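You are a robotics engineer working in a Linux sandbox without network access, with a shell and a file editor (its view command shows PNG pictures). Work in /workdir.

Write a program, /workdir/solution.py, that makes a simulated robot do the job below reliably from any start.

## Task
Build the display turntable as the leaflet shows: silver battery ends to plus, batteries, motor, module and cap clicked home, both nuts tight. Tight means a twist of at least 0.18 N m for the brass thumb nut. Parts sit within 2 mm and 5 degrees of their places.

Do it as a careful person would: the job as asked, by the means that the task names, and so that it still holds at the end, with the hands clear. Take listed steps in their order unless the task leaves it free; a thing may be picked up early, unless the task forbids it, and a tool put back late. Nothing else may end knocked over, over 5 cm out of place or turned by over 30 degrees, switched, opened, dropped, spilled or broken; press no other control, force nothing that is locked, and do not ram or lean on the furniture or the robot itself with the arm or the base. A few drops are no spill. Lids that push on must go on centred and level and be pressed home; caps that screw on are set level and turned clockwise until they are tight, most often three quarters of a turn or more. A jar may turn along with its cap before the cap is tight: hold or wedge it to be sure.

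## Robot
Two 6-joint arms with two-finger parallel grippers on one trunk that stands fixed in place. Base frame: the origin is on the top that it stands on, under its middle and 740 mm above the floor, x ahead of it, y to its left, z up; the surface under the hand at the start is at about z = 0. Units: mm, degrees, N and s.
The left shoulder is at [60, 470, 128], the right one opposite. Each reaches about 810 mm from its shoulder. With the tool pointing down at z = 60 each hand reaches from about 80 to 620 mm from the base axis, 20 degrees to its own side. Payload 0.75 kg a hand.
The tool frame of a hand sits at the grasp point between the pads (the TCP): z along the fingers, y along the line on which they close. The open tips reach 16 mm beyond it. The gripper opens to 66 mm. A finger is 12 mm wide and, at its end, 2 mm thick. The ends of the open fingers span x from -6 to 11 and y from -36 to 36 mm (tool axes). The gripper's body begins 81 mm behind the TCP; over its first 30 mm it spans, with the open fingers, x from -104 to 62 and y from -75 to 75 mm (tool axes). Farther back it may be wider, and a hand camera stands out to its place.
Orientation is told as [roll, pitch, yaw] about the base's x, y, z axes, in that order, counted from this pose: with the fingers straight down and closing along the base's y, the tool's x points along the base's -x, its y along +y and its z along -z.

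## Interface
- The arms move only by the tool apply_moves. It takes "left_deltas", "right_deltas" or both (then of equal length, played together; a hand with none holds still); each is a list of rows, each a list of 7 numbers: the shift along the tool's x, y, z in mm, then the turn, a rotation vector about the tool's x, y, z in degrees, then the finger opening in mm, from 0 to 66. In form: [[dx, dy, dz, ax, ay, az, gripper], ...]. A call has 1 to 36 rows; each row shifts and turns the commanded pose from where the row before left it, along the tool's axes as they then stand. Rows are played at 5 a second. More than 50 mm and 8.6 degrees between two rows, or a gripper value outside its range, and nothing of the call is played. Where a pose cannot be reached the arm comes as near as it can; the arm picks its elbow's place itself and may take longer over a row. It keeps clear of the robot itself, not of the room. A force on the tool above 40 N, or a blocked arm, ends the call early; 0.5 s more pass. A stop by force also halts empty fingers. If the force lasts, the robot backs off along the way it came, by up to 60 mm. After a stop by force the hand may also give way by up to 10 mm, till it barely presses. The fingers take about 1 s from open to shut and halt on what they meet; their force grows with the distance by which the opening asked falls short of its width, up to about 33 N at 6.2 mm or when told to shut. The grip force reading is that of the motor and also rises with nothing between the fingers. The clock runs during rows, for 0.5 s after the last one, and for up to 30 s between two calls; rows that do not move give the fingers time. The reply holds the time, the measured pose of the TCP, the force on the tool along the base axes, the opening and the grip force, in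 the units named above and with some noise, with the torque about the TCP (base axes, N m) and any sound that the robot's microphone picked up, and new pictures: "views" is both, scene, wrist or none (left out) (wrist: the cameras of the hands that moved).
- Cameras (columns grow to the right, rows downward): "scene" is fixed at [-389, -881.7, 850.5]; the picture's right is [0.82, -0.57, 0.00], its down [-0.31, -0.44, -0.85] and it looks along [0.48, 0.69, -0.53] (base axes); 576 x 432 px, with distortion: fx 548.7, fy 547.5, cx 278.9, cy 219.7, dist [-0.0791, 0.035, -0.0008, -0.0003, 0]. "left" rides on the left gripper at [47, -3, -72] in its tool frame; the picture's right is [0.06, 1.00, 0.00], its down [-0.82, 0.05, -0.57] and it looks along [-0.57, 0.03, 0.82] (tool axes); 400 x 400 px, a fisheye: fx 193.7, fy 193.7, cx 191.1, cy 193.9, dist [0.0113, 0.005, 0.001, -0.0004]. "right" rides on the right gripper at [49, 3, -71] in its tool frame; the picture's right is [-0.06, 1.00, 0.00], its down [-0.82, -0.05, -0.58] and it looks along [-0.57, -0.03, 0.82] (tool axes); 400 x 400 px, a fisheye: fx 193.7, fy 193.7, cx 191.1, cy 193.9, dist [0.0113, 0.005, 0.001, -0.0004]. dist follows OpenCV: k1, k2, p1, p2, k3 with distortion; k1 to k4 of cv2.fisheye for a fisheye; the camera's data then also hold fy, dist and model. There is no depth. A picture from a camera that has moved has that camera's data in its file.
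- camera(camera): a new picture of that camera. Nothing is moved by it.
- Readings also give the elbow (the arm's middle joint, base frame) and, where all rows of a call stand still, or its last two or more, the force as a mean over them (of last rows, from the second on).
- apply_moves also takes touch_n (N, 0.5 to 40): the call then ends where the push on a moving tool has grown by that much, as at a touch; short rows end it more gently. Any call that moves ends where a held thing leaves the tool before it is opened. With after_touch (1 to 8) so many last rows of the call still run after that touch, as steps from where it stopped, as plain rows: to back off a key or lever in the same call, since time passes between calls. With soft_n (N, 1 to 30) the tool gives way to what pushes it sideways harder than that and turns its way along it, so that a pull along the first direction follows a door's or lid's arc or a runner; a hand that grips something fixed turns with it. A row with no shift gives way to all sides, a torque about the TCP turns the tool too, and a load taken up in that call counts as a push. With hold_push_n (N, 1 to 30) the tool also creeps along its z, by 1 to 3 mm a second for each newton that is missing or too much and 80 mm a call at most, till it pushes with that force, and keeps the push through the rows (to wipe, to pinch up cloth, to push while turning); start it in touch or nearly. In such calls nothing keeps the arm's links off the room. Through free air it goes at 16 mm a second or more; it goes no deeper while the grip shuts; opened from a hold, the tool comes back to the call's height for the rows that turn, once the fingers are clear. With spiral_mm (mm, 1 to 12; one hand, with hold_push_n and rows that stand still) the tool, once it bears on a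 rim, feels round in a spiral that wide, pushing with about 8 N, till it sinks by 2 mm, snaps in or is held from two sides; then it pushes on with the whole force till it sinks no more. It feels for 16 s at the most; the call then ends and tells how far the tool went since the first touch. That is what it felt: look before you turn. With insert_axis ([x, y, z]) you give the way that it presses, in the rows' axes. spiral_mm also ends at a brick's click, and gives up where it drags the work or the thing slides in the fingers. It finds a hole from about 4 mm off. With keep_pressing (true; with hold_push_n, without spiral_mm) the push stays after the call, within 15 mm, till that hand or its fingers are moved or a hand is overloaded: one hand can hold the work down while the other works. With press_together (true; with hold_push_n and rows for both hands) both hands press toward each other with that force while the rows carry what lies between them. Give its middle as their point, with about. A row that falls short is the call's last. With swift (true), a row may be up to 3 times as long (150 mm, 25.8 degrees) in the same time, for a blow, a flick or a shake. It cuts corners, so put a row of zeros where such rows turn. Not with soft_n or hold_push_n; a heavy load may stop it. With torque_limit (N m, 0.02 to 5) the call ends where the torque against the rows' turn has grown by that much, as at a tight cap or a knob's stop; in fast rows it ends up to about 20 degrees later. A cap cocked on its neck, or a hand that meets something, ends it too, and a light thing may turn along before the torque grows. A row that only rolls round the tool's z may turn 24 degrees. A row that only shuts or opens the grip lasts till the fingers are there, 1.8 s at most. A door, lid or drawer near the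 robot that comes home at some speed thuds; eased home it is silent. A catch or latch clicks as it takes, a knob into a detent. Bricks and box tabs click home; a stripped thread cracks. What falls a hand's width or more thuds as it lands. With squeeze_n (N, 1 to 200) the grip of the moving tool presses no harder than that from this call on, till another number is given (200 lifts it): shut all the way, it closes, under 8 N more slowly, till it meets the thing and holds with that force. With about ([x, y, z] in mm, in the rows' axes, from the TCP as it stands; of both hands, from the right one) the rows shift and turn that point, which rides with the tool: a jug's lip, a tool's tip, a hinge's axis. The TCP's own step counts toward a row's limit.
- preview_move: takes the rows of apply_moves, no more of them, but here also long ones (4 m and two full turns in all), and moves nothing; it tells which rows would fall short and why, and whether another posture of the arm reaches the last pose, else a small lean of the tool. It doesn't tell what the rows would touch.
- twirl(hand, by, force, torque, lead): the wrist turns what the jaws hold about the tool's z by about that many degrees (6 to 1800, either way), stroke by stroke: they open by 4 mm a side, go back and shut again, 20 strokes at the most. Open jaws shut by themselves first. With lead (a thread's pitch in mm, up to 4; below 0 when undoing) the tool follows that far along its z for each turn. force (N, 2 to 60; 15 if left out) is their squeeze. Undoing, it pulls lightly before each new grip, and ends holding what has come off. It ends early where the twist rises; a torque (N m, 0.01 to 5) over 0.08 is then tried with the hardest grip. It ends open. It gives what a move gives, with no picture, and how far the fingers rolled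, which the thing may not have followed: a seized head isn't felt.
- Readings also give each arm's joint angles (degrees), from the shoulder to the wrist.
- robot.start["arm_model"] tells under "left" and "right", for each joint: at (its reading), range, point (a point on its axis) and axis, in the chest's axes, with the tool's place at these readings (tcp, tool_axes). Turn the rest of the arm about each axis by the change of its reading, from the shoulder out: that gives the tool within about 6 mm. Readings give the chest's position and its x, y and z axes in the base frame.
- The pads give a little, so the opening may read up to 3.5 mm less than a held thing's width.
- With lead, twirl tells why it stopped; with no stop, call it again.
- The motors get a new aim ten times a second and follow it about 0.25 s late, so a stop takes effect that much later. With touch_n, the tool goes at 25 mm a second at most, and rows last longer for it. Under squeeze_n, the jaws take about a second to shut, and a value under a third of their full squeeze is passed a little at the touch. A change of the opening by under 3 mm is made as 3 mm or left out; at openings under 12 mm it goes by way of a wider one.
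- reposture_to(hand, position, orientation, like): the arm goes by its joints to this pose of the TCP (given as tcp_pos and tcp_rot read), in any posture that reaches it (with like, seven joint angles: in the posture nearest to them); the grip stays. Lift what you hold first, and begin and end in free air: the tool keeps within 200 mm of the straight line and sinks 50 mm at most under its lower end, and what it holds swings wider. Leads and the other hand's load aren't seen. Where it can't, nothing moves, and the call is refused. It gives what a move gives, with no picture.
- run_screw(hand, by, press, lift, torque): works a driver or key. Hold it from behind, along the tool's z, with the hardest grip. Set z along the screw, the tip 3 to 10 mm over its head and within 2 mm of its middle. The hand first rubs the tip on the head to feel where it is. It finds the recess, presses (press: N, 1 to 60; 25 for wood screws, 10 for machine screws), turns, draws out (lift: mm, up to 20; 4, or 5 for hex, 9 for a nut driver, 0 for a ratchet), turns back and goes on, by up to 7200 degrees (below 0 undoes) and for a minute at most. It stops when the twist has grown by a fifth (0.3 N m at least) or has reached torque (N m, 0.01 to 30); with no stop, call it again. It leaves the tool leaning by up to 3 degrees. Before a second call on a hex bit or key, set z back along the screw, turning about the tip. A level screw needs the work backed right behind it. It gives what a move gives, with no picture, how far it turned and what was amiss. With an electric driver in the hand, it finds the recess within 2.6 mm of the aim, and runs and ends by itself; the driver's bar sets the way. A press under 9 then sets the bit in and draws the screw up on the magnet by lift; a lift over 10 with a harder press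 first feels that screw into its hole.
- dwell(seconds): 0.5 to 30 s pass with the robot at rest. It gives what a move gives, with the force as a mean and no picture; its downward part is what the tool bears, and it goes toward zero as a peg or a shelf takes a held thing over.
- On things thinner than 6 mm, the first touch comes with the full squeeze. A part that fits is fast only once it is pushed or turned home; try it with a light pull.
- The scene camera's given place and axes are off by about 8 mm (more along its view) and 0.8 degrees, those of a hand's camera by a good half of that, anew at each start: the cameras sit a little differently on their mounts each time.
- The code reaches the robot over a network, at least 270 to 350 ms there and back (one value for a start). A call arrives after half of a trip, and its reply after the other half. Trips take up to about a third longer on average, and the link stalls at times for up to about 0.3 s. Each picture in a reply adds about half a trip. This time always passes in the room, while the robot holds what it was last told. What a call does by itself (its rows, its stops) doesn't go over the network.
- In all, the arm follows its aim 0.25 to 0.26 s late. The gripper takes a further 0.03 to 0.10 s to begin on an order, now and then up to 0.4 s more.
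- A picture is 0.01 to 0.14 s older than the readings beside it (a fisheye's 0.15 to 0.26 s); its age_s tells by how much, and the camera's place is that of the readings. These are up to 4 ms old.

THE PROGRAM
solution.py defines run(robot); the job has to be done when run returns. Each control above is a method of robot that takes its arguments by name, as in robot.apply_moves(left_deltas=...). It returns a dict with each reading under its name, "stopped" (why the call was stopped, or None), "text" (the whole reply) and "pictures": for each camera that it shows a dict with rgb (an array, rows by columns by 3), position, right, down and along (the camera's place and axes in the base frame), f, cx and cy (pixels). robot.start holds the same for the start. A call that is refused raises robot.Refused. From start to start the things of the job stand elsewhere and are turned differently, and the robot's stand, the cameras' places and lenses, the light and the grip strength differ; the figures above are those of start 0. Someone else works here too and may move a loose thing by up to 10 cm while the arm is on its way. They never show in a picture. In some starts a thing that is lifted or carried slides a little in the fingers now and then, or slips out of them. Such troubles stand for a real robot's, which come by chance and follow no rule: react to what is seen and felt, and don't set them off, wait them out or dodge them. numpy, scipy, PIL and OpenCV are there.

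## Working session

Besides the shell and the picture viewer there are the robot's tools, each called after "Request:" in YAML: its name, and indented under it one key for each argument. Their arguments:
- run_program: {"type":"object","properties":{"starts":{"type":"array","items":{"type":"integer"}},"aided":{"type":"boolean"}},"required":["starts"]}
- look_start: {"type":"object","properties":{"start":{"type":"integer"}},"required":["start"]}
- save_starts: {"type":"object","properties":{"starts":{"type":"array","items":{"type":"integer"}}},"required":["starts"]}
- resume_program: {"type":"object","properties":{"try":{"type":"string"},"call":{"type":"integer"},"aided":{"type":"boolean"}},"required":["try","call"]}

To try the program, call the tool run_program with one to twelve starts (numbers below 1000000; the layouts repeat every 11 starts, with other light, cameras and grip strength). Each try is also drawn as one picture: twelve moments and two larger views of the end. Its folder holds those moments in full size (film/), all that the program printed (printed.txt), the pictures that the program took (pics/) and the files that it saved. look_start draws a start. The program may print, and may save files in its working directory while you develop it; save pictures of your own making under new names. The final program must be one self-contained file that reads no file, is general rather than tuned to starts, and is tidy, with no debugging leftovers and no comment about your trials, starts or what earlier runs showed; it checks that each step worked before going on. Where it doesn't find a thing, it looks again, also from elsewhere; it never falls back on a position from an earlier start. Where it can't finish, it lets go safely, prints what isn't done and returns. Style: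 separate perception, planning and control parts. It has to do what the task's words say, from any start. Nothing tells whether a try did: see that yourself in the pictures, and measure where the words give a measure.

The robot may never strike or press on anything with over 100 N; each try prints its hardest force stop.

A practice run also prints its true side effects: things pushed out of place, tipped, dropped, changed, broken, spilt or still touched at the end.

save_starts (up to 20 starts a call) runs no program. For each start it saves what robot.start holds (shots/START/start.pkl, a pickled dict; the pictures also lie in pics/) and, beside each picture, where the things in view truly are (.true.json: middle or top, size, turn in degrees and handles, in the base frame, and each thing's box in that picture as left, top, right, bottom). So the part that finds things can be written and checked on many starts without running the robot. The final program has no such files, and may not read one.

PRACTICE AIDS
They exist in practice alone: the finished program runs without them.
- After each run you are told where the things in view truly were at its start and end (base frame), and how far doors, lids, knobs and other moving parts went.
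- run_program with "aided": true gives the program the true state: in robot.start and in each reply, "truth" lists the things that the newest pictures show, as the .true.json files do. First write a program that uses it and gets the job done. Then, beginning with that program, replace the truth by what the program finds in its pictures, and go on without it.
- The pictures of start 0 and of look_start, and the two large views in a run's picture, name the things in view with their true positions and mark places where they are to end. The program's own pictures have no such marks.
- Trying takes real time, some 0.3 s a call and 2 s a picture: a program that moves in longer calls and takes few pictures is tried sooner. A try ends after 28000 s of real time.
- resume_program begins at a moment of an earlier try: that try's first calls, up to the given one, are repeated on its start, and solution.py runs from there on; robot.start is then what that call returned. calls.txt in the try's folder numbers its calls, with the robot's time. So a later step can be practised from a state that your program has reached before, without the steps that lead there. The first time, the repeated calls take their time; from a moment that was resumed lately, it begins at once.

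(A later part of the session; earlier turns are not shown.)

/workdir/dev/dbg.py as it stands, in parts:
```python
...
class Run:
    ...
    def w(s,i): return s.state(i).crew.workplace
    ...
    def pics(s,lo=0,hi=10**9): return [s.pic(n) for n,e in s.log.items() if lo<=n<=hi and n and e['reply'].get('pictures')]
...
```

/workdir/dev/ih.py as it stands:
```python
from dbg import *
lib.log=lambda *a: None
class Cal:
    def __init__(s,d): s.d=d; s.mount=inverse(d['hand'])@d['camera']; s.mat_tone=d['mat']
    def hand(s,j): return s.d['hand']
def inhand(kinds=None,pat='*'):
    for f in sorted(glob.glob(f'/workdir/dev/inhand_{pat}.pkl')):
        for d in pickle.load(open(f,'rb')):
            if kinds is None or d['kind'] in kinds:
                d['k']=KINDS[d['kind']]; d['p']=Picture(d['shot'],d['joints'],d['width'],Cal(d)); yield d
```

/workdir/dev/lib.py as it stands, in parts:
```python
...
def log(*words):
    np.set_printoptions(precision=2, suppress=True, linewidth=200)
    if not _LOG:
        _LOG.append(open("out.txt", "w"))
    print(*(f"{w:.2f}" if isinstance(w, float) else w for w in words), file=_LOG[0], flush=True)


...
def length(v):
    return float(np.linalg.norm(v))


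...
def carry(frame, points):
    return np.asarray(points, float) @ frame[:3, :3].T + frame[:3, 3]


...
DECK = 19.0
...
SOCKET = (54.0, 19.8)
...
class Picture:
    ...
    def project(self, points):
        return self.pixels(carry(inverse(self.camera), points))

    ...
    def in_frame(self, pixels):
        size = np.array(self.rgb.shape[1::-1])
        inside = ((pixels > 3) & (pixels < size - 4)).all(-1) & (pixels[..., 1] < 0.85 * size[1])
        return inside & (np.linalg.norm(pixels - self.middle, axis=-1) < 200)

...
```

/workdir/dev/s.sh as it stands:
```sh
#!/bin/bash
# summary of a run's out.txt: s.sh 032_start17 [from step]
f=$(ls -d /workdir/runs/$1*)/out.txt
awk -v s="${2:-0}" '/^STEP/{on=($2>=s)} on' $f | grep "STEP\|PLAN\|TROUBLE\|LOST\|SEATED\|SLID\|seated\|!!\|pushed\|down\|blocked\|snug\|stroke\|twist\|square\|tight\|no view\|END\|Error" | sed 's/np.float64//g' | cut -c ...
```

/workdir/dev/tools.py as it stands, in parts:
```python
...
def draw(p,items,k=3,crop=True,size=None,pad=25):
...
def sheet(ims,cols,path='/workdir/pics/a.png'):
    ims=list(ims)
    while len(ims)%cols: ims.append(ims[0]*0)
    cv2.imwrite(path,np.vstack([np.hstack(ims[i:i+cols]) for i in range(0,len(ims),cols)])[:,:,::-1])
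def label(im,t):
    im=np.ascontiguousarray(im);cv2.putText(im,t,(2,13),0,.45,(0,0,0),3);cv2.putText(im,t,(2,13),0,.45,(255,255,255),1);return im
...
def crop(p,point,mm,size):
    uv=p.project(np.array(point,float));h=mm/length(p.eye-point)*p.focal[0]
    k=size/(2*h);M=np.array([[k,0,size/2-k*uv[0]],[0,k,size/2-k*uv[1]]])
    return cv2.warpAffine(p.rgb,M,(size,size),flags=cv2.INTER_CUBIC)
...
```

View /workdir/pics/a.png

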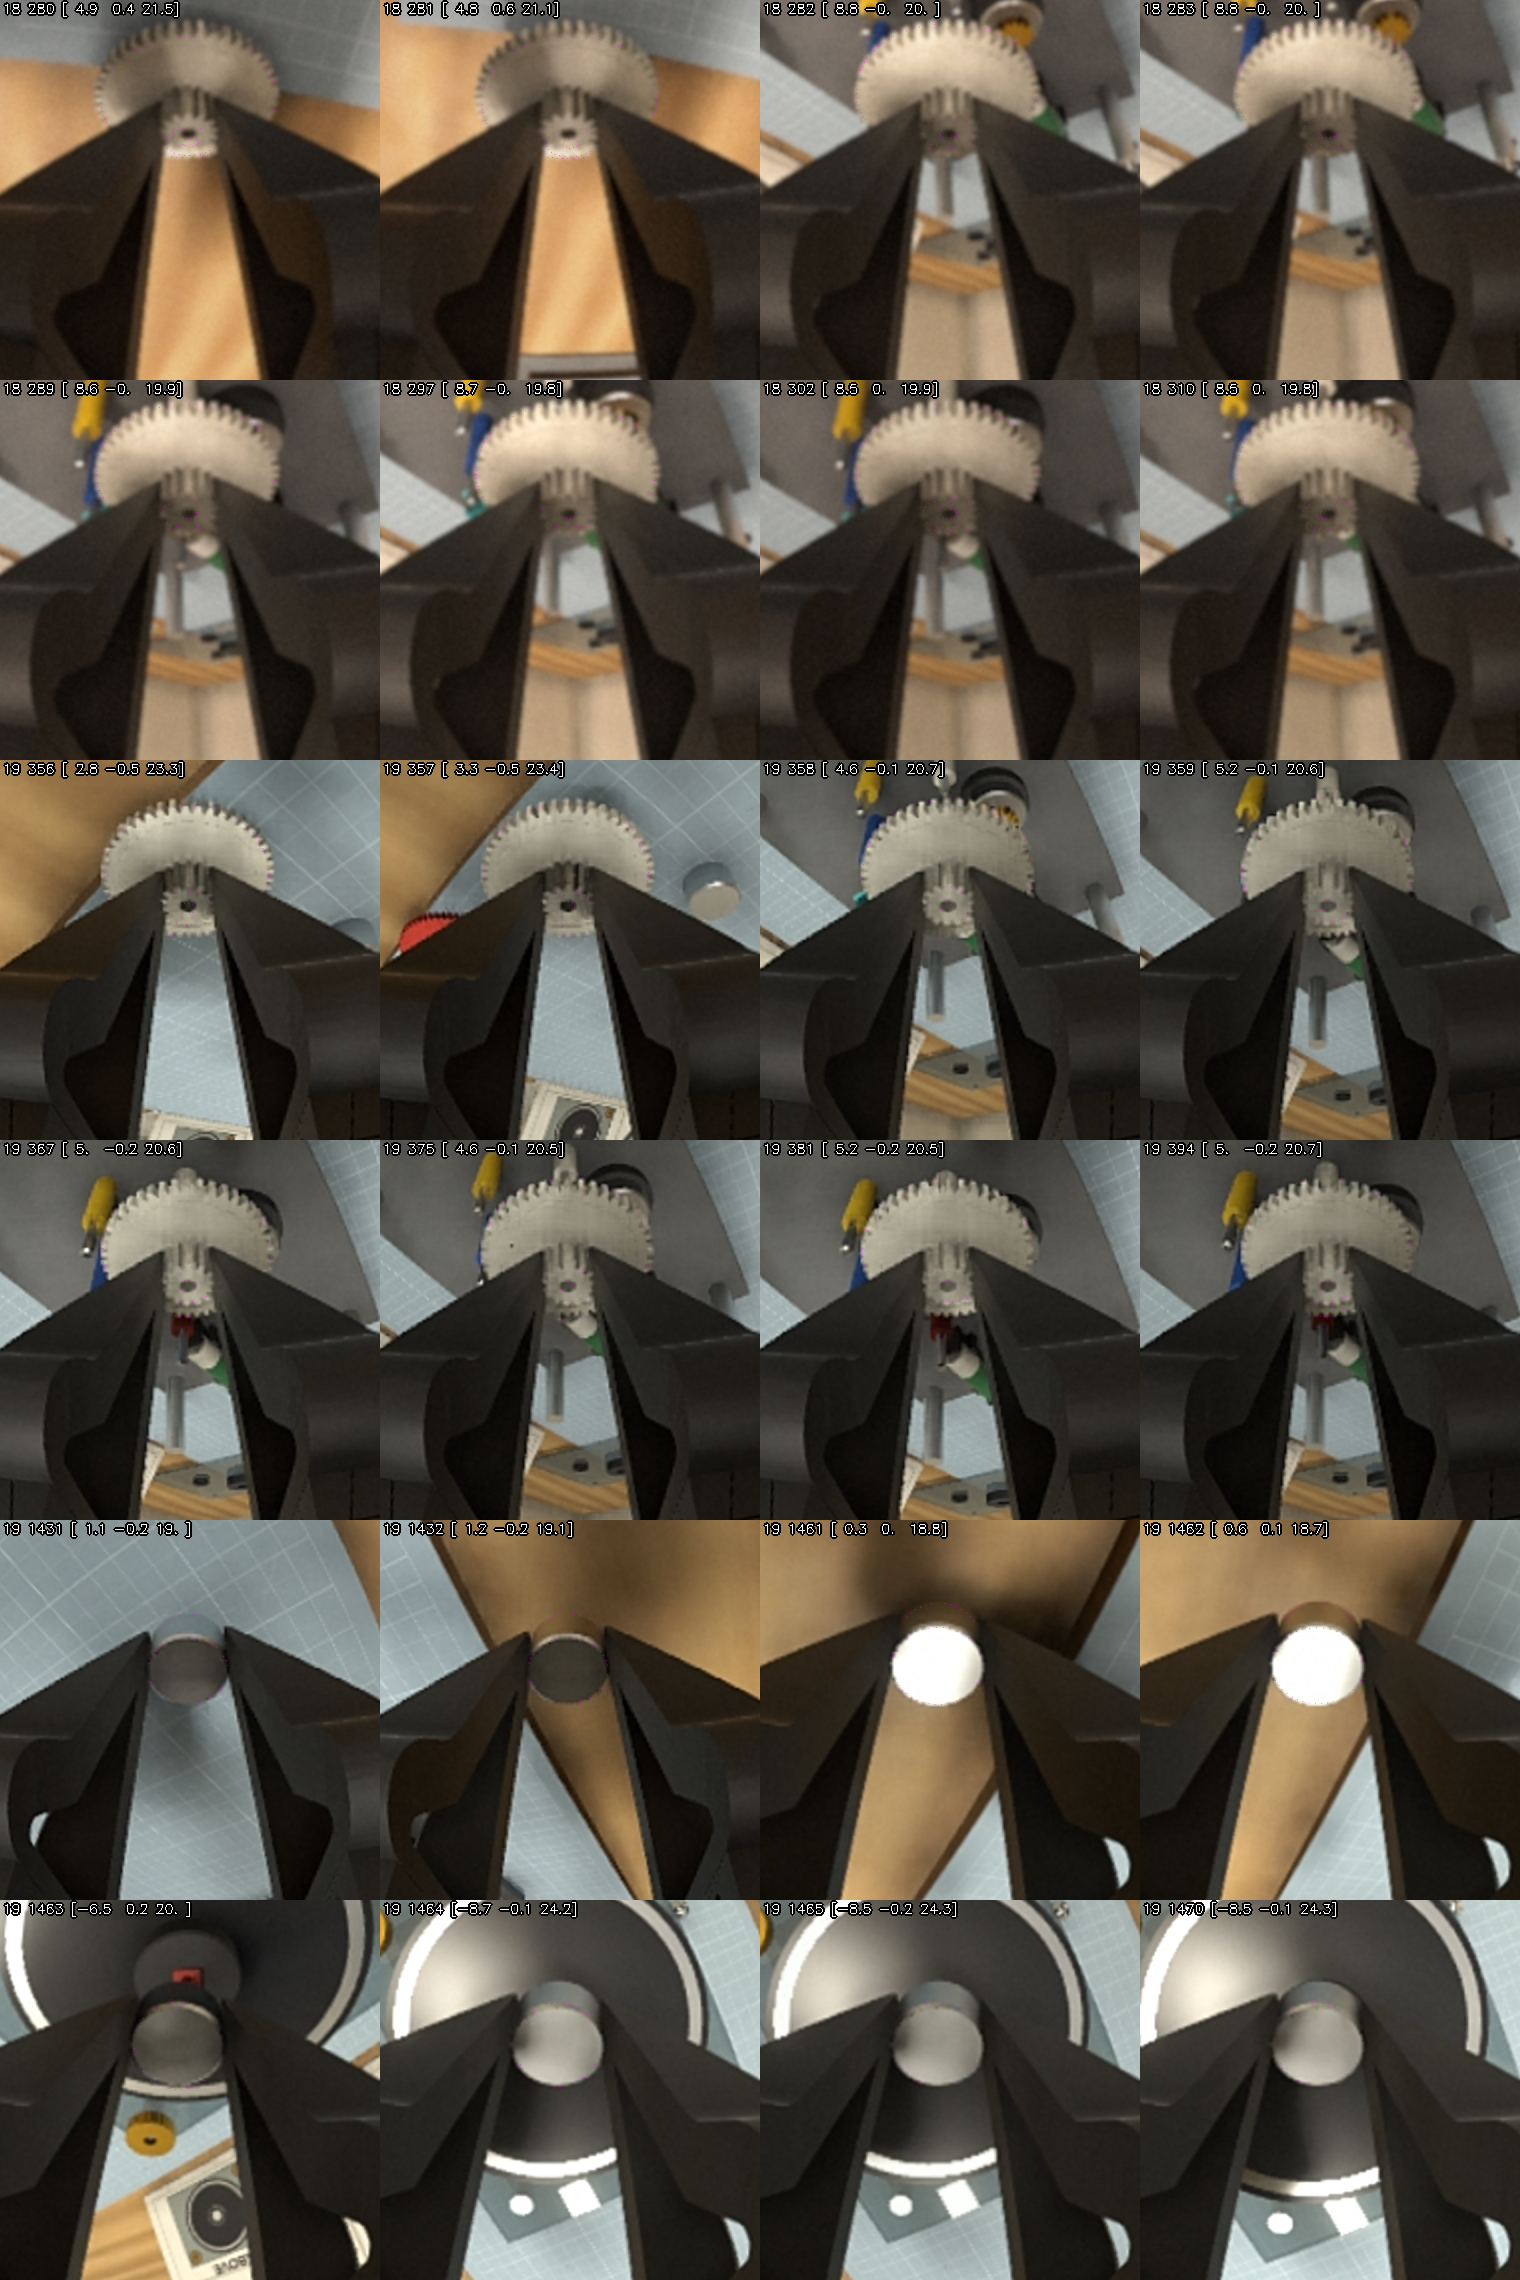

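```bash
cd /workdir/dev && python3 - <<'EOF'
from ih import *
for d in inhand(['ball'],'035_start20'):
    if d['n']<990 : print(d['n'],d['side'],'held',carry(d['held'],(0,0,7)).round(1),'truth',None if d['truth'] is None else d['truth'].round(1),round(d['width'],1),d['hand'][:3,3].round())
EOF
./s.sh 035_start20 11 | head -60 | grep -v SLID; cat ../runs/035_start20/printed.txt | tail -5
```

```text
789 left held [ 2.  -0.1 12.8] truth [ 0.2  0.6 11.3] 12.1 [347. 253.  28.]
790 left held [5.1 0.4 5.3] truth [ 0.   0.7 11.1] 12.1 [348. 253.  58.]
791 left held [5.6 0.6 5.4] truth [ 0.4 -0.4 11.4] 12.1 [436. 122. 123.]
797 left held [4.3 0.5 4.9] truth [ 0.5 -0.  11.6] 12.1 [433. 120.  98.]
803 left held [4.4 0.5 5. ] truth [ 0.4  0.1 10.9] 12.1 [434. 120. 112.]
809 left held [5.8 0.4 5.5] truth [ 0.6 -0.  11.2] 12.1 [432. 121.  96.]
834 left held [ 2.4  0.2 12.8] truth [ 0.7  0.4 13.9] 12.1 [313. 246.  31.]
835 left held [ 2.   0.3 12.6] truth [ 1.2  0.6 13.6] 12.1 [314. 246.  61.]
836 left held [ 2.   0.3 12.5] truth [ 1.2 -0.8 13.6] 12.1 [433. 125. 129.]
842 left held [ 1.9  0.2 12.5] truth [ 0.9 -1.2 27.3] 12.1 [430. 124. 107.]
850 left held [ 1.9  0.3 12.5] truth [ 2.5 -0.7 26.9] 12.1 [431. 123. 107.]
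858 left held [ 8.6 -0.1 18. ] truth [ 2.  -0.6 26.8] 12.1 [431. 123. 107.]
860 left held [ 8.8 -0.1 18. ] truth [ 1.   0.1 13.2] 12.1 [433. 121. 129.]
865 left held [15.6  0.3 17.5] truth [ 8.3  0.6 30. ] 12.1 [434. 119. 111.]
867 left held [16.1 -0.  17.7] truth [ 1.  -0.3 13.3] 12.1 [440. 114. 123.]
873 left held [21.8 -1.  18.4] truth [16.9 -0.8 28.4] 12.1 [440. 116. 111.]
875 left held [22.1 -1.2 18.5] truth [ 1.1 -0.5 12.9] 12.1 [445. 112. 127.]
880 left held [25.5 -0.6 19.4] truth [20.6 -0.  30.7] 12.1 [441. 112. 114.]
882 left held [24.6 -0.4 19.3] truth [ 1.   0.1 13.2] 12.1 [442. 111. 135.]
888 left held [30.4 -2.8 12.7] truth [25.3 -1.8 30.9] 12.1 [445. 111. 116.]
890 left held [30.9 -3.6 13.1] truth [ 0.7 -0.5 13.3] 12.1 [448. 108. 127.]
895 left held [37.8 -2.5  8. ] truth [34.1 -1.7 24.9] 12.1 [446. 105. 116.]
897 left held [38.7 -2.5  8.4] truth [ 0.6 -0.9 13.6] 12.1 [450. 100. 128.]
903 left held [42.8 -2.9  2.6] truth [ 0.8 -0.3 14. ] 12.1 [449. 103. 117.]
905 left held [43.5 -2.8  2.9] truth [ 0.8 -0.3 13.1] 12.1 [454.  98. 128.]
910 left held [49.1 -2.3  2.2] truth [ 0.9 -0.4 13.9] 12.1 [454.  97. 118.]
912 left held [49.2 -2.4  2.2] truth [ 1.9  0.6 15. ] 12.1 [186. -71.  70.]
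945 left held [ 3.1 -0.2 17.1] truth [ 3.5  1.1 13.1] 12.1 [184. -79.  20.]
946 left held [ 3.4 -0.1 17.2] truth [ 3.3  0.3 13.1] 12.1 [185. -79.  48.]
947 left held [ 3.3 -0.2 17.2] truth [ 5.1  2.  40.9] 12.1 [430. 121. 121.]
952 left held [ 9.3 -0.5 15.9] truth [ 2.   0.2 28.9] 12.1 [430. 123. 109.]
954 left held [ 9.6 -0.3 15.9] truth [13.2 -1.  38.8] 12.1 [437. 118. 120.]
959 left held [15.  -0.5 16.2] truth [ 8.8 -0.1 27.2] 12.1 [434. 120. 108.]
961 left held [15.2 -0.5 16.1] truth [ 3.2 -0.6 12.6] 12.1 [439. 116. 125.]
967 left held [21.6 -1.3 16.5] truth [16.3 -1.  26.8] 12.1 [440. 116. 110.]
969 left held [22.2 -0.9 16.6] truth [ 2.5 -0.4 12.7] 12.1 [444. 112. 129.]
974 left held [26.5 -1.3 12.6] truth [20.9  0.2 28.5] 12.1 [441. 112. 113.]
976 left held [26.9 -1.4 12.8] truth [ 2.  -0.4 12.2] 12.1 [445. 107. 124.]
982 left held [33.1 -2.6 10.3] truth [28.8 -1.8 24.2] 12.1 [446. 110. 112.]
984 left held [33.2 -2.7 10.4] truth [ 2.2 -0.5 13. ] 12.1 [451. 106. 127.]
989 left held [39.  -2.   8.7] truth [35.6 -0.8 22.1] 12.1 [447. 104. 114.]
STEP 11 ball call 774 sim 1603.30 wall 1111.70 cpu 56.82
PLAN ball left 2.00 7.00 False
  down 9.57 
  down 8.58 
TROUBLE the ball cannot be put there as it is held
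PLAN ball left 2.04 7.00 False
TROUBLE the ball does not go into its place
  tight travel -4.38
TROUBLE the ball is not where it was seen
PLAN ball left 2.06 7.00 False
TROUBLE the ball does not go into its place
  tight travel -5.09
TROUBLE the ball is not where it was seen
PLAN ball left 1.98 7.00 False
TROUBLE the ball does not go into its place
  tight travel -3.87
TROUBLE the ball is not where it was seen
PLAN ball left 2.10 7.00 False
  down -2.68 
  seated [-0.2   2.38  2.22 -0.   -0.   -0.  ] 0.39 1.00 64
NOT SEATED?
STEP 12 ball call 1171 sim 2318.60 wall 1537.41 cpu 97.49
PLAN ball left 1.98 7.00 False
Trying again: the ball is not where it was seen.
>CAP_S or TR[0]>CAP_T: raise RuntimeError('DEV CAP')
                                             ^^^^^^^^^^^^^^^^^^^^^^^^^^^^^
RuntimeError: DEV CAP
```

```bash
cd /workdir/dev && python3 - <<'EOF'
from ih import *
ims=[]
for pat,kind in (('035_start18','white gear'),('035_start19','white gear'),('035_start20','white gear'),('035_start18','yellow gear')):
    L=list(inhand([kind],pat))
    for d in (L[0],L[1],L[3]):
        p=d['p'];k=d['k']
        im=draw(p,[(k.shape,p.hand@L[0]['held'])],k=5,crop=False)[570:1030,700:1200]
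        ims.append(label(im,f"{pat[-2:]} {d['n']} {d['held'][:3,3].round(1)}"))
sheet(ims,3)
EOF
```

```text
(no output)
```

View /workdir/pics/a.png

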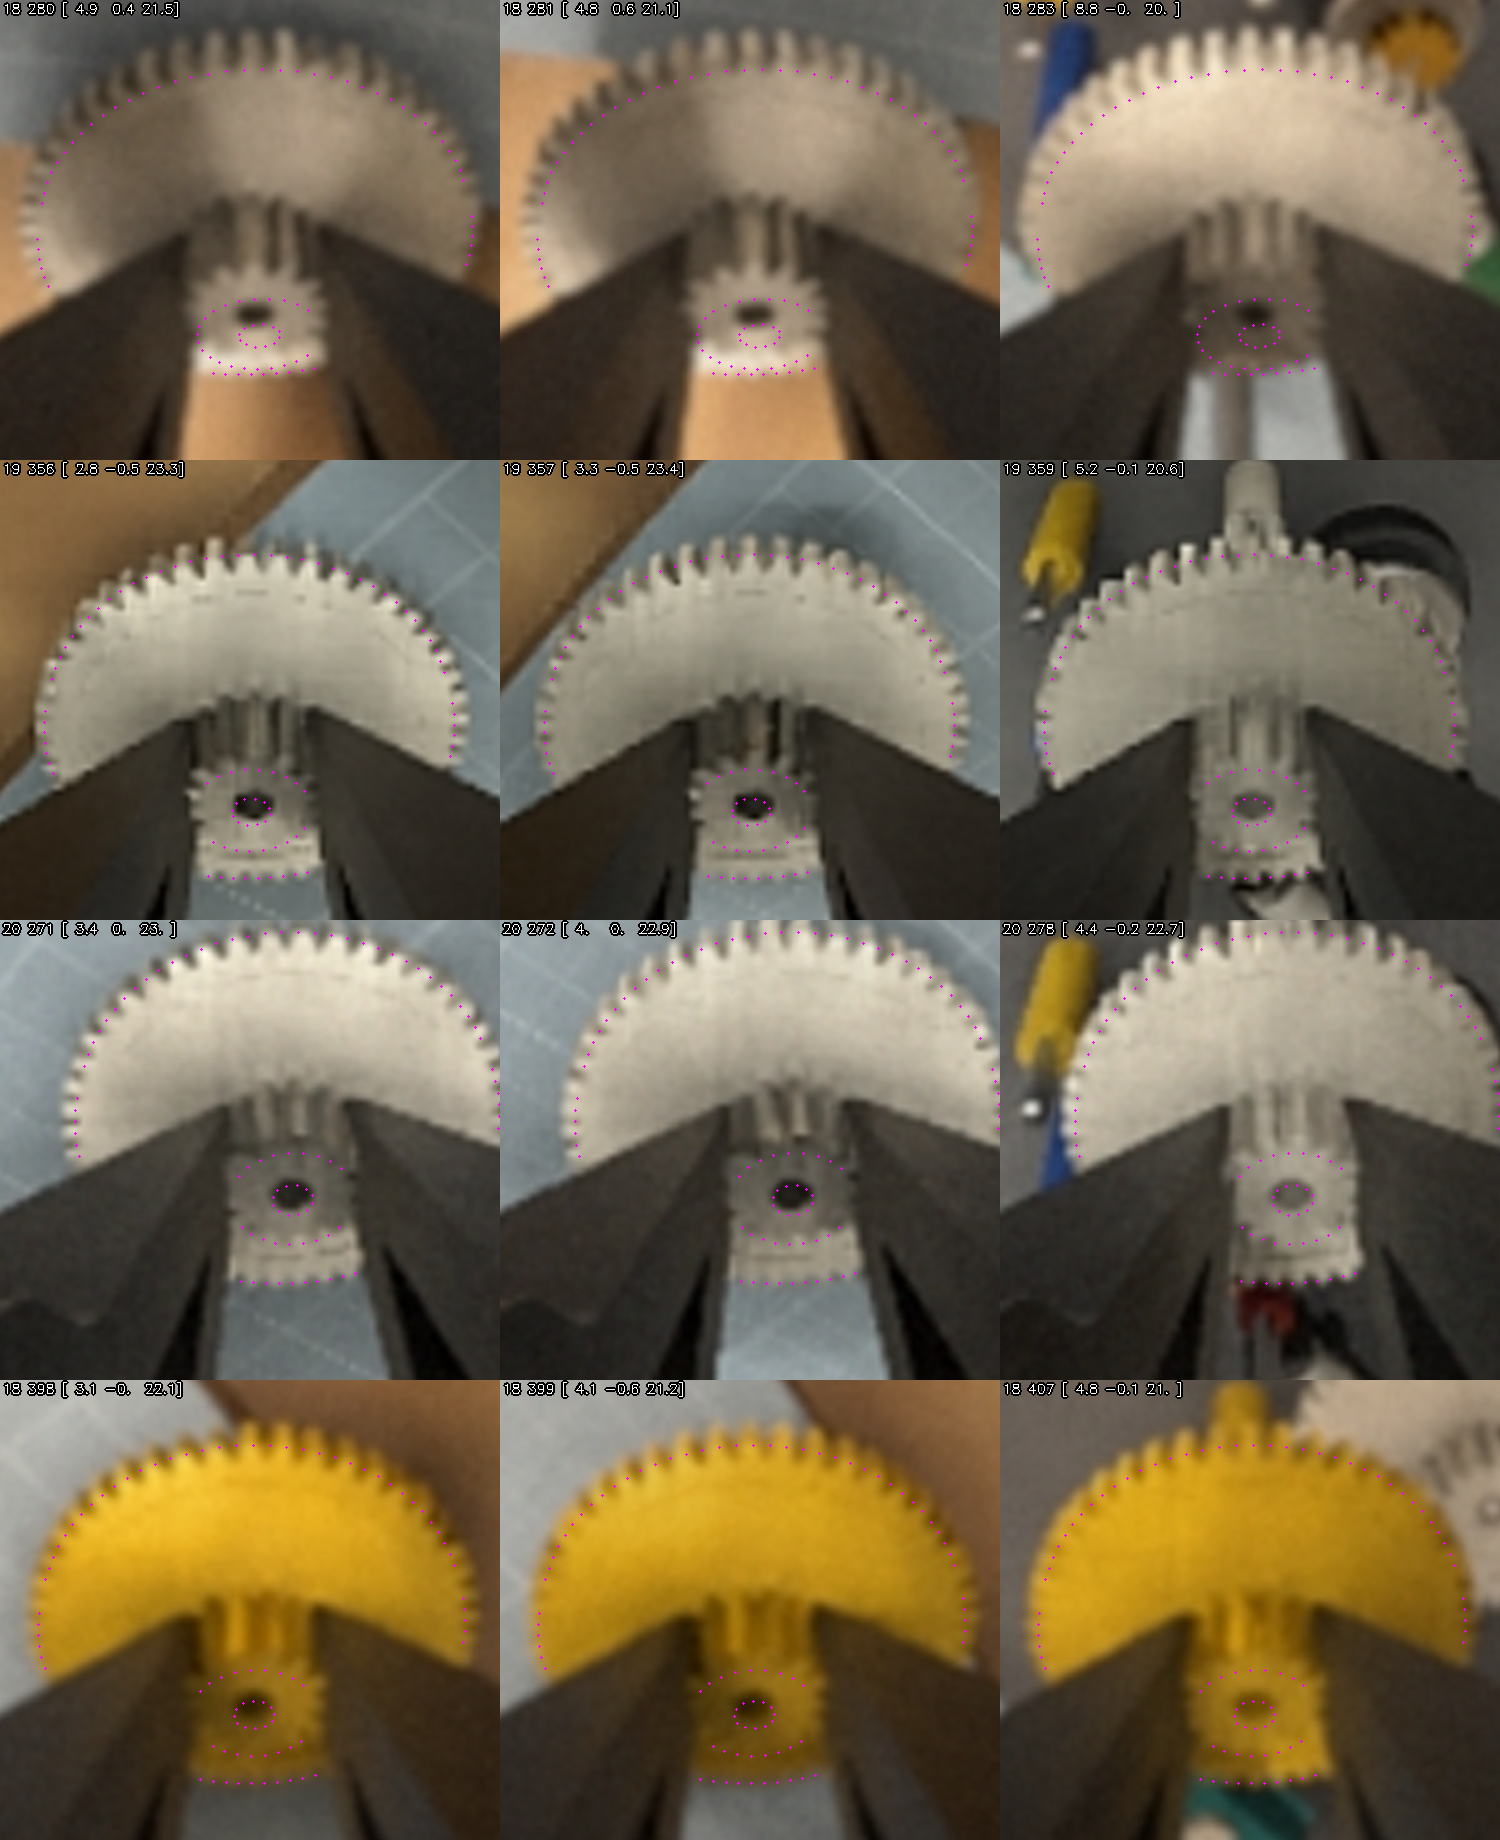

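```bash
cd /workdir/runs && awk '/^STEP 4/{on=1} /^STEP 5/{on=0} on' 035_start19/out.txt | grep -v "glide\|chassis\|track" | sed 's/np.float64//g' | cut -c1-190 | head -70
```

```text
STEP 4 white gear call 340 sim 574.60 wall 365.75 cpu 32.82
  inspect right [('red gear', [378.9, -265.3, 10.2], 0, (0.68)), ('white gear', [283.1, -273.2, 10.5], 0, (0.75)), ('cap', [267.7, -208.4, 8.8], 0, (0.75))]
PLAN white gear right 3.49 14.00 False
  miss [-0.59  0.36  0.75] [0.79 0.67 3.17]
  closed 12.00 [2.02 1.46 3.71]
  inhand [-0.86 -0.5  -0.22  0.08  1.01  0.01] 0.47 [-0.26 -0.45 -3.67 -0.3   4.78  1.67] 0.49 88
    pic 356 held [ 2.85 -0.52 23.26] tilt 0.70 w 12.00 [([286.0, -273.0, 17.0], 0)] 
  inhand [ 0.58 -0.    0.17 -0.01 -0.46  0.02] 0.41 [ 1.11 -0.06 -0.55 -0.07 -1.01  0.24] 0.44 87
    pic 357 held [ 3.34 -0.52 23.44] tilt 0.41 w 12.00 [([286.0, -274.0, 48.0], 0)] 
  inhand [ 1.03  0.08 -0.06 -0.01  0.32  0.01] 0.44 [ 2.56  0.32 -2.68 -0.33 -3.99  0.33] 0.60 90
  SLID
    pic 358 held [ 4.63 -0.12 20.65] tilt 4.59 w 12.00 [([336.0, 72.0, 100.0], 1)] 
  inhand [ 0.24 -0.01  0.04 -0.01  2.4  -0.01] 0.50 [ 0.14  0.02  0.14  0.01  3.86 -0.01] 0.50 90
    pic 359 held [ 5.23 -0.13 20.56] tilt 1.79 w 12.00 [([336.0, 71.0, 93.0], 3)] 
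  inhand [ 0.08 -0.04  0.13 -0.03  2.21  0.01] 0.59 [-0.21 -0.06  0.53 -0.08  3.63  0.12] 0.60 90
    pic 367 held [ 5.04 -0.15 20.65] tilt 0.71 w 12.00 [([335.0, 71.0, 70.0], 0)] 
  at [-0.26 -0.57 17.86]
  down 16.71 
  inhand [ 0.03 -0.02 -0.12 -0.03 -0.19  0.02] 0.48 [ 0.22  0.22  1.12  0.12 10.67 -0.46] 0.45 90
    pic 375 held [ 4.63 -0.13 20.54] tilt 2.81 w 12.00 [([335.0, 71.0, 91.0], 1)] 
  inhand [ 0.24 -0.07  0.02 -0.06  2.35  0.02] 0.57 [ 0.1  -0.09  0.09 -0.15  3.74  0.26] 0.57 91
    pic 381 held [ 5.22 -0.19 20.53] tilt 2.52 w 11.80 [([335.0, 71.0, 71.0], 4)] 
  at [-0.72 -1.15 17.36]
  inhand [ 0.03 -0.07  0.19  0.11  2.29 -0.13] 0.61 [-0.3  -0.08  0.75  0.12  3.81 -0.35] 0.62 91
    pic 394 held [ 5.   -0.22 20.71] tilt 0.86 w 11.80 [([336.0, 72.0, 71.0], 0)] 
  at [-0.4  -1.58 16.16]
  inhand [ 0.19 -0.09  0.07  0.1   2.22 -0.12] 0.61 [ 0.05 -0.08  0.29  0.19  3.38 -0.5 ] 0.62 91
    pic 402 held [ 5.15 -0.23 20.59] tilt 0.11 w 11.80 [([335.0, 71.0, 70.0], 1)] 
  at [-0.22 -0.54 17.29]
  down 15.76 
  inhand [ 0.07 -0.1  -0.15  0.04  0.06 -0.06] 0.45 [ 0.07  0.02  1.35  0.21 11.09 -0.75] 0.46 91
    pic 409 held [ 4.71 -0.23 20.5 ] tilt 2.45 w 12.00 [([335.0, 71.0, 92.0], 2)] 
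  inhand [ 0.25 -0.16  0.2   0.09  2.33 -0.13] 0.53 [-0.09 -0.15  0.73  0.19  3.92 -0.59] 0.54 91
    pic 415 held [ 5.22 -0.31 20.72] tilt 2.19 w 11.80 [([336.0, 70.0, 71.0], 4)] 
  at [-0.71 -1.57 16.03]
  inhand [ 0.14 -0.13  0.07  0.11  1.66 -0.13] 0.53 [-0.05 -0.11  0.48  0.1   3.99 -0.32] 0.54 91
    pic 427 held [ 5.01 -0.27 20.62] tilt 1.38 w 11.80 [([336.0, 72.0, 72.0], 1)] 
  at [-0.41  0.32 16.96]
  down 15.97 
  inhand [ 0.05 -0.14 -0.14  0.11 -0.06 -0.13] 0.48 [ 0.63 -0.09 -1.55  0.43 -3.03 -0.68] 0.47 89
    pic 437 held [ 4.67 -0.29 20.52] tilt 2.19 w 11.80 [([335.0, 69.0, 92.0], 2)] 
  inhand [ 0.24 -0.11  0.11 -0.    2.82 -0.04] 0.57 [ 0.1  -0.09  0.29 -0.06  4.68  0.08] 0.57 91
    pic 442 held [ 5.29 -0.23 20.6 ] tilt 2.31 w 11.80 [([334.0, 71.0, 80.0], 4)] 
  at [ 0.17 -0.57 18.07]
  down 15.42 
  inhand [ 0.26 -0.13  0.03  0.07  2.05 -0.1 ] 0.53 [ 0.22 -0.08  0.17 -0.01  4.44 -0.05] 0.54 91
    pic 453 held [ 5.19 -0.26 20.56] tilt 0.18 w 11.80 [([335.0, 72.0, 79.0], 2)] 
  inhand [ 0.15 -0.12  0.1   0.04  1.92 -0.07] 0.55 [-0.15 -0.14  0.73  0.01  4.22 -0.15] 0.58 91
    pic 459 held [ 5.07 -0.25 20.64] tilt 0.20 w 11.80 [([336.0, 71.0, 70.0], 2)] 
  at [-0.28 -0.7  16.83]
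  down 16.12 
  inhand [ 0.28 -0.07  0.01 -0.    2.18 -0.02] 0.49 [ 0.27  0.03  0.12 -0.04  5.02  0.11] 0.51 91
    pic 467 held [ 5.23 -0.19 20.54] tilt 0.27 w 11.80 [([335.0, 70.0, 88.0], 3)] 
  inhand [ 0.13 -0.12  0.13 -0.01  2.6  -0.03] 0.56 [-0.16 -0.15  0.68 -0.1   4.76  0.13] 0.56 91
    pic 474 held [ 5.15 -0.24 20.63] tilt 0.08 w 11.80 [([335.0, 70.0, 71.0], 2)] 
  at [-0.53 -1.03 16.95]
  inhand [ 0.17 -0.07  0.01 -0.08  2.01  0.04] 0.53 [ 0.01 -0.08  0.4  -0.2   4.96  0.43] 0.55 91
    pic 483 held [ 5.09 -0.18 20.54] tilt 0.73 w 11.80 [([334.0, 70.0, 70.0], 2)] 
  at [-0.19  0.18 16.81]
  down 15.35 
  inhand [ 0.03 -0.13 -0.16  0.02 -0.36 -0.05] 0.52 [ 0.27  0.08  1.12  0.2  10.81 -0.74] 0.49 90
    pic 492 held [ 4.61 -0.26 20.51] tilt 2.89 w 11.80 [([334.0, 70.0, 92.0], 2)] 
  inhand [ 0.33 -0.09  0.07 -0.    2.83 -0.03] 0.56 [ 0.16 -0.08  0.18 -0.01  4.71 -0.03] 0.57 91
    pic 500 held [ 5.38 -0.21 20.55] tilt 2.63 w 11.80 [([334.0, 71.0, 71.0], 4)] 
  at [ 0.18  0.32 16.42]
  down 16.38 
  inhand [ 0.09 -0.1  -0.08 -0.02  0.67 -0.01] 0.49 [-0.08 -0.1   0.63  0.02  4.69 -0.14] 0.52 91
    pic 508 held [ 4.82 -0.22 20.54] tilt 1.76 w 11.80 [([335.0, 72.0, 81.0], 2)] 
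  inhand [ 0.3  -0.07  0.08 -0.03  2.85 -0.01] 0.52 [ 0.11 -0.05  0.26 -0.07  4.81  0.13] 0.53 91
    pic 512 held [ 5.35 -0.19 20.57] tilt 2.42 w 11.80 [([335.0, 70.0, 71.0], 4)] 
```

```bash
cd /workdir/runs && for s in 13 21 19 20; do echo == $s; awk '/^STEP 2/{on=1} /^STEP 3/{on=0} on' 035_start$s/out.txt | grep -v "chassis\|track\|inspect\|inhand" | sed 's/np.float64//g' | awk '/^  at/{on=1} on' | cut -c1-150 | head -32; done
```

```text
== 13
  at [ 0.34 -0.16  9.07]
     glide [ 0.44 -0.3   7.77] [-0.51 -0.01 -0.08] [ 1.4 -0.8  3.5] 0 
     glide [-0.36 -0.89  6.37] [-0.51 -0.01 -0.17] [ 1.1 -1.4  4.2] 0 
     glide [-0.56 -0.96  4.37] [-0.71 -0.01 -0.17] [ 2.5 -4.1  4.8] 0 
     glide [-0.56 -0.96  4.27] [-0.71 -0.01 -0.17] [ 4.  -2.9  9.6] 0.70 
  down 4.27 
     push 6.00 [-0.41 -0.33  3.94] [-2.2  1.6  6. ] 
     push 11.00 [-0.49 -0.11  3.7 ] [ 1.2 -4.6 10.3] 
     push 16.00 [-0.36 -0.08  3.24] [ 3.8 -8.  15. ] 
     push 21.00 [-0.41  0.09  3.  ] [ 2.2 -5.1 19.6] 
     push 26.00 [-0.17  0.47  2.95] [ 5.7 -9.3 24. ] 
     push 31.00 [-0.23  0.61  2.73] [-0.3 -2.4 26.1] 
     push 31.00 [-0.16  0.77  2.52] [ 3.3 -7.1 24.8] 
     glide [ 0.3   0.72 21.23] [-0.05 -0.11 -0.01] [-0.5  1.2  2.2] 0 
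     glide [ 0.7  -0.1  18.42] [-0.14 -0.12 -0.02] [ 1.2 -1.9  2.9] 0 
     glide [-0.13  0.34 15.14] [-0.05 -0.02  0.  ] [-0.3  0.3  1.6] 0 
     glide [ 0.01 -0.37 13.23] [-0.14 -0.12 -0.  ] [ 1.8 -1.9  2.6] 0 
     glide [ 0.24 -0.59 12.31] [-0.24 -0.22 -0.02] [-0.5 -1.6  3.2] 0.09 
     glide [-0.49  0.49  8.23] [-0.04 -0.12 -0.08] [ 2.2 -1.5  2.4] 0 
     glide [-0.69  0.18  5.83] [-0.14 -0.12 -0.19] [ 1.  -1.5  2.8] 0 
     glide [-0.29 -0.02  4.83] [-0.14 -0.12 -0.19] [-1.4  2.8  3. ] 0 
     glide [ 0.27 -0.12  4.81] [-0.14 -0.32 -0.19] [-1.5  3.3  5. ] 0.98 
     glide [3.92 0.06 4.55] [-0.52 -0.83 -0.04] [ 3.  -3.   7.8] 1.72 
     push 6.00 [4.09 0.02 4.45] [ 2.8 -3.2  9.1] 
     push 11.00 [2.54 0.09 4.2 ] [ 4.4 -3.2 13.6] 
     push 16.00 [-0.66 -0.08  4.2 ] [ 2.9 -2.  18. ] 
     push 21.00 [-0.74 -0.08  4.05] [ 5.3 -5.4 20.6] 
     push 26.00 [-0.75  0.02  3.81] [ 5.9 -7.2 25.5] 
     push 31.00 [-0.76  0.07  3.55] [ 9.2 -9.6 31.9] 
     push 34.00 [-0.94  0.1   3.51] [-3.   5.  28.5] 
     push 34.00 [-0.92  0.24  3.55] [-2.   4.7 28.4] 
TROUBLE the module does not click home
== 21
  at [ 0.64 -0.02  7.57]
     glide [-0.49 -0.44  6.48] [-0.01  0.19 -0.53] [ 1.8 -3.1  2.6] 0 
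     glide [-0.36 -0.64  6.17] [-0.02  0.1  -0.5 ] [-1.1  1.6  2.9] 0.50 
     glide [-0.53 -1.31  5.08] [-0.23  0.02 -0.47] [ 1.8 -2.1  6.8] 0.20 
     glide [-0.53 -1.31  4.98] [-0.23  0.02 -0.47] [ 0.9 -1.7  8.9] 0.90 
  down 4.98 
     push 6.00 [-0.59 -0.48  4.56] [-1.1  0.   5.5] 
     push 11.00 [-0.52  0.72  3.82] [ 1.9 -4.6 12. ] 
     push 16.00 [-0.53  0.81  3.69] [ 0.8 -5.5 14. ] 
     push 21.00 [-0.37  1.11  3.56] [ 1.5 -5.7 17.8] 
     push 26.00 [-0.25  1.22  3.45] [  4.8 -11.7  23.2] 
     push 31.00 [-0.47  1.32  3.25] [ 3.2 -9.1 27.2] 
     push 31.00 [-0.49  1.38  3.16] [ 4.4 -8.5 25.8] 
     glide [-0.71  1.79 19.89] [ 0.19  0.09 -0.01] [-4.   7.5  0.3] 0 
     glide [-0.99  2.52 15.4 ] [ 0.61  0.34 -0.01] [-5.9 10.  -0.2] 0 
     glide [-0.82  2.28 12.4 ] [0.81 0.42 0.04] [-5.   9.9 -0.6] 0 
     glide [-0.55  1.52  8.81] [ 0.92  0.51 -0.04] [-5.  11.5 -0.2] 0 
     glide [-0.02  0.1   6.6 ] [ 0.81  0.42 -0.06] [-2.8  6.6  1. ] 0 
     glide [ 0.38 -0.3   5.4 ] [ 0.81  0.42 -0.16] [-5.4 11.4  1.1] 0 
     glide [ 1.46 -2.02  5.19] [ 0.39  0.16 -0.25] [-1.4  2.7  4.1] 0.79 
     glide [ 1.91 -2.55  5.08] [ 0.27 -0.02 -0.28] [ 3.9 -8.2  8.3] 1.68 
     push 6.00 [ 1.03 -1.97  4.99] [-3.7  9.4  4.7] 
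     push 11.00 [ 0.95 -1.94  4.71] [ 5.3 -6.  13. ] 
     push 16.00 [ 0.64 -1.84  4.45] [ 2.5  0.1 14.7] 
     push 21.00 [ 0.59 -1.8   4.21] [ 7.7 -9.2 20.5] 
     push 26.00 [ 0.49 -1.79  3.99] [  9.4 -12.3  27.5] 
     push 31.00 [ 0.45 -1.66  3.77] [ 7.8 -8.9 29.9] 
     push 34.00 [ 0.6  -1.26  3.43] [ 10.5 -13.8  34.6] 
     push 34.00 [ 0.55 -1.2   3.44] [  9.2 -13.2  33.4] 
TROUBLE the module does not click home
     glide [ 0.16  1.48 19.79] [0.2  0.19 0.09] [-1.   2.9  1.8] 0 
     glide [ 0.26  0.79 18.29] [0.2  0.19 0.09] [-0.3  2.6  0.8] 0 
== 19
  at [-0.08 -0.25  7.69]
     glide [ 0.05 -0.59  6.46] [-0.6  -0.67  0.47] [ 0.5 -0.3  4.3] 0 
     glide [-0.05 -0.79  5.66] [-0.6  -0.67  0.47] [-1.3  1.   6.2] 0 
     glide [ 0.03 -0.93  5.35] [-0.7  -0.66  0.47] [-0.7  1.   9.7] 0.49 
  down 5.35 
     push 6.00 [-0.05 -0.79  5.36] [-0.4  0.8  8. ] 
     push 11.00 [ 0.01 -0.35  4.68] [-0.9  0.7 11.4] 
     push 16.00 [-0.02  0.66  2.13] [ 1.8 -1.9 13.5] 
     push 16.00 [-0.23  0.56 -0.27] [ 4.  -3.2 16. ] snap
  seated [-0.31 -0.21 -1.29 -1.    0.15 -0.2 ] 0.72 1.00 236
== 20
  at [ 0.09 -0.56  8.44]
     glide [ 0.09 -0.49  6.47] [-0.65 -0.41  0.16] [ 2.1 -0.5  4.6] 0 
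     glide [ 0.16 -0.73  5.65] [-0.75 -0.41  0.15] [-1.2  0.6  6.2] 0 
     glide [ 0.05 -0.94  4.95] [-0.76 -0.41  0.14] [ 1.8 -2.1 10.2] 0.10 
  down 4.95 
     push 6.00 [ 0.05 -0.84  4.85] [-0.5 -0.3  8. ] 
     push 11.00 [ 0.25 -0.7   4.36] [-0.8  2.5 11. ] 
     push 16.00 [-0.18  0.34  2.1 ] [ 2.9 -2.6 12.9] 
     push 16.00 [-0.14  0.61 -0.5 ] [ 4.8 -3.4 15.3] snap
  seated [-0.56 -0.42 -0.54 -1.46 -0.3   0.13] 0.70 1.00 266
```

```bash
cd /workdir/dev && cat > t71.py <<'EOF'
from dbg import *
ims=[]
for run in ('035_start13','035_start21'):
    R=Run(run); w=R.w(2); S=carry(w.chassis,(*SOCKET,DECK))
    P=[p for p in R.pics() if length(p.eye-S)<190 and p.in_frame(p.project(S))]
    print(run,[(p.n,round(length(p.eye-S))) for p in P])
    tr=[(n,t['centre'],t['tilt'],t['yaw']) for n,e in R.log.items() for t in e['reply'].get('truth') or [] if 'module' in t['name']]
    print(tr[-14:])
    P=sorted(P,key=lambda p:length(p.eye-S))[:8]
    ims+=[label(crop(p,S,45,380),f'{run[-2:]} {p.n}') for p in sorted(P,key=lambda p:p.n)]
sheet(ims,4)
EOF
python3 t71.py
```

```text
035_start13 [(92, 169), (97, 149), (113, 186), (114, 181), (181, 180), (187, 161), (195, 163), (212, 189), (230, 141), (235, 118)]
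[(304, [405.0, 31.0, 29.0], 90, -89.0), (305, [405.0, 31.0, 29.0], 89, -89.0), (306, [405.0, 31.0, 29.0], 87, -89.0), (307, [405.0, 31.0, 29.0], 90, -89.0), (308, [405.0, 31.0, 29.0], 90, -89.0), (309, [405.0, 31.0, 29.0], 90, -89.0), (310, [405.0, 31.0, 29.0], 90, -89.0), (311, [405.0, 31.0, 29.0], 90, -89.0), (312, [405.0, 31.0, 29.0], 90, -89.0), (313, [404.0, 31.0, 29.0], 90, -89.0), (314, [404.0, 31.0, 29.0], 90, -89.0), (315, [404.0, 32.0, 29.0], 90, -89.0), (316, [404.0, 32.0, 29.0], 90, -89.0), (317, [404.0, 32.0, 29.0], 90, -89.0)]
035_start21 [(62, 166), (68, 145), (83, 184), (84, 175), (101, 177), (105, 159), (120, 189), (138, 135), (142, 115)]
[(210, [355.0, -18.0, 29.0], 90, -95.0), (211, [355.0, -18.0, 29.0], 89, -95.0), (212, [356.0, -18.0, 30.0], 86, -95.0), (213, [355.0, -18.0, 29.0], 90, -95.0), (214, [355.0, -18.0, 29.0], 90, -95.0), (215, [355.0, -18.0, 29.0], 90, -95.0), (216, [355.0, -18.0, 29.0], 90, -95.0), (217, [354.0, -18.0, 29.0], 90, -95.0), (218, [354.0, -18.0, 29.0], 90, -95.0), (219, [354.0, -18.0, 29.0], 90, -95.0), (220, [354.0, -18.0, 29.0], 90, -95.0), (221, [354.0, -18.0, 29.0], 89, -95.0), (222, [354.0, -18.0, 29.0], 90, -95.0), (223, [354.0, -18.0, 29.0], 90, -95.0)]
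```

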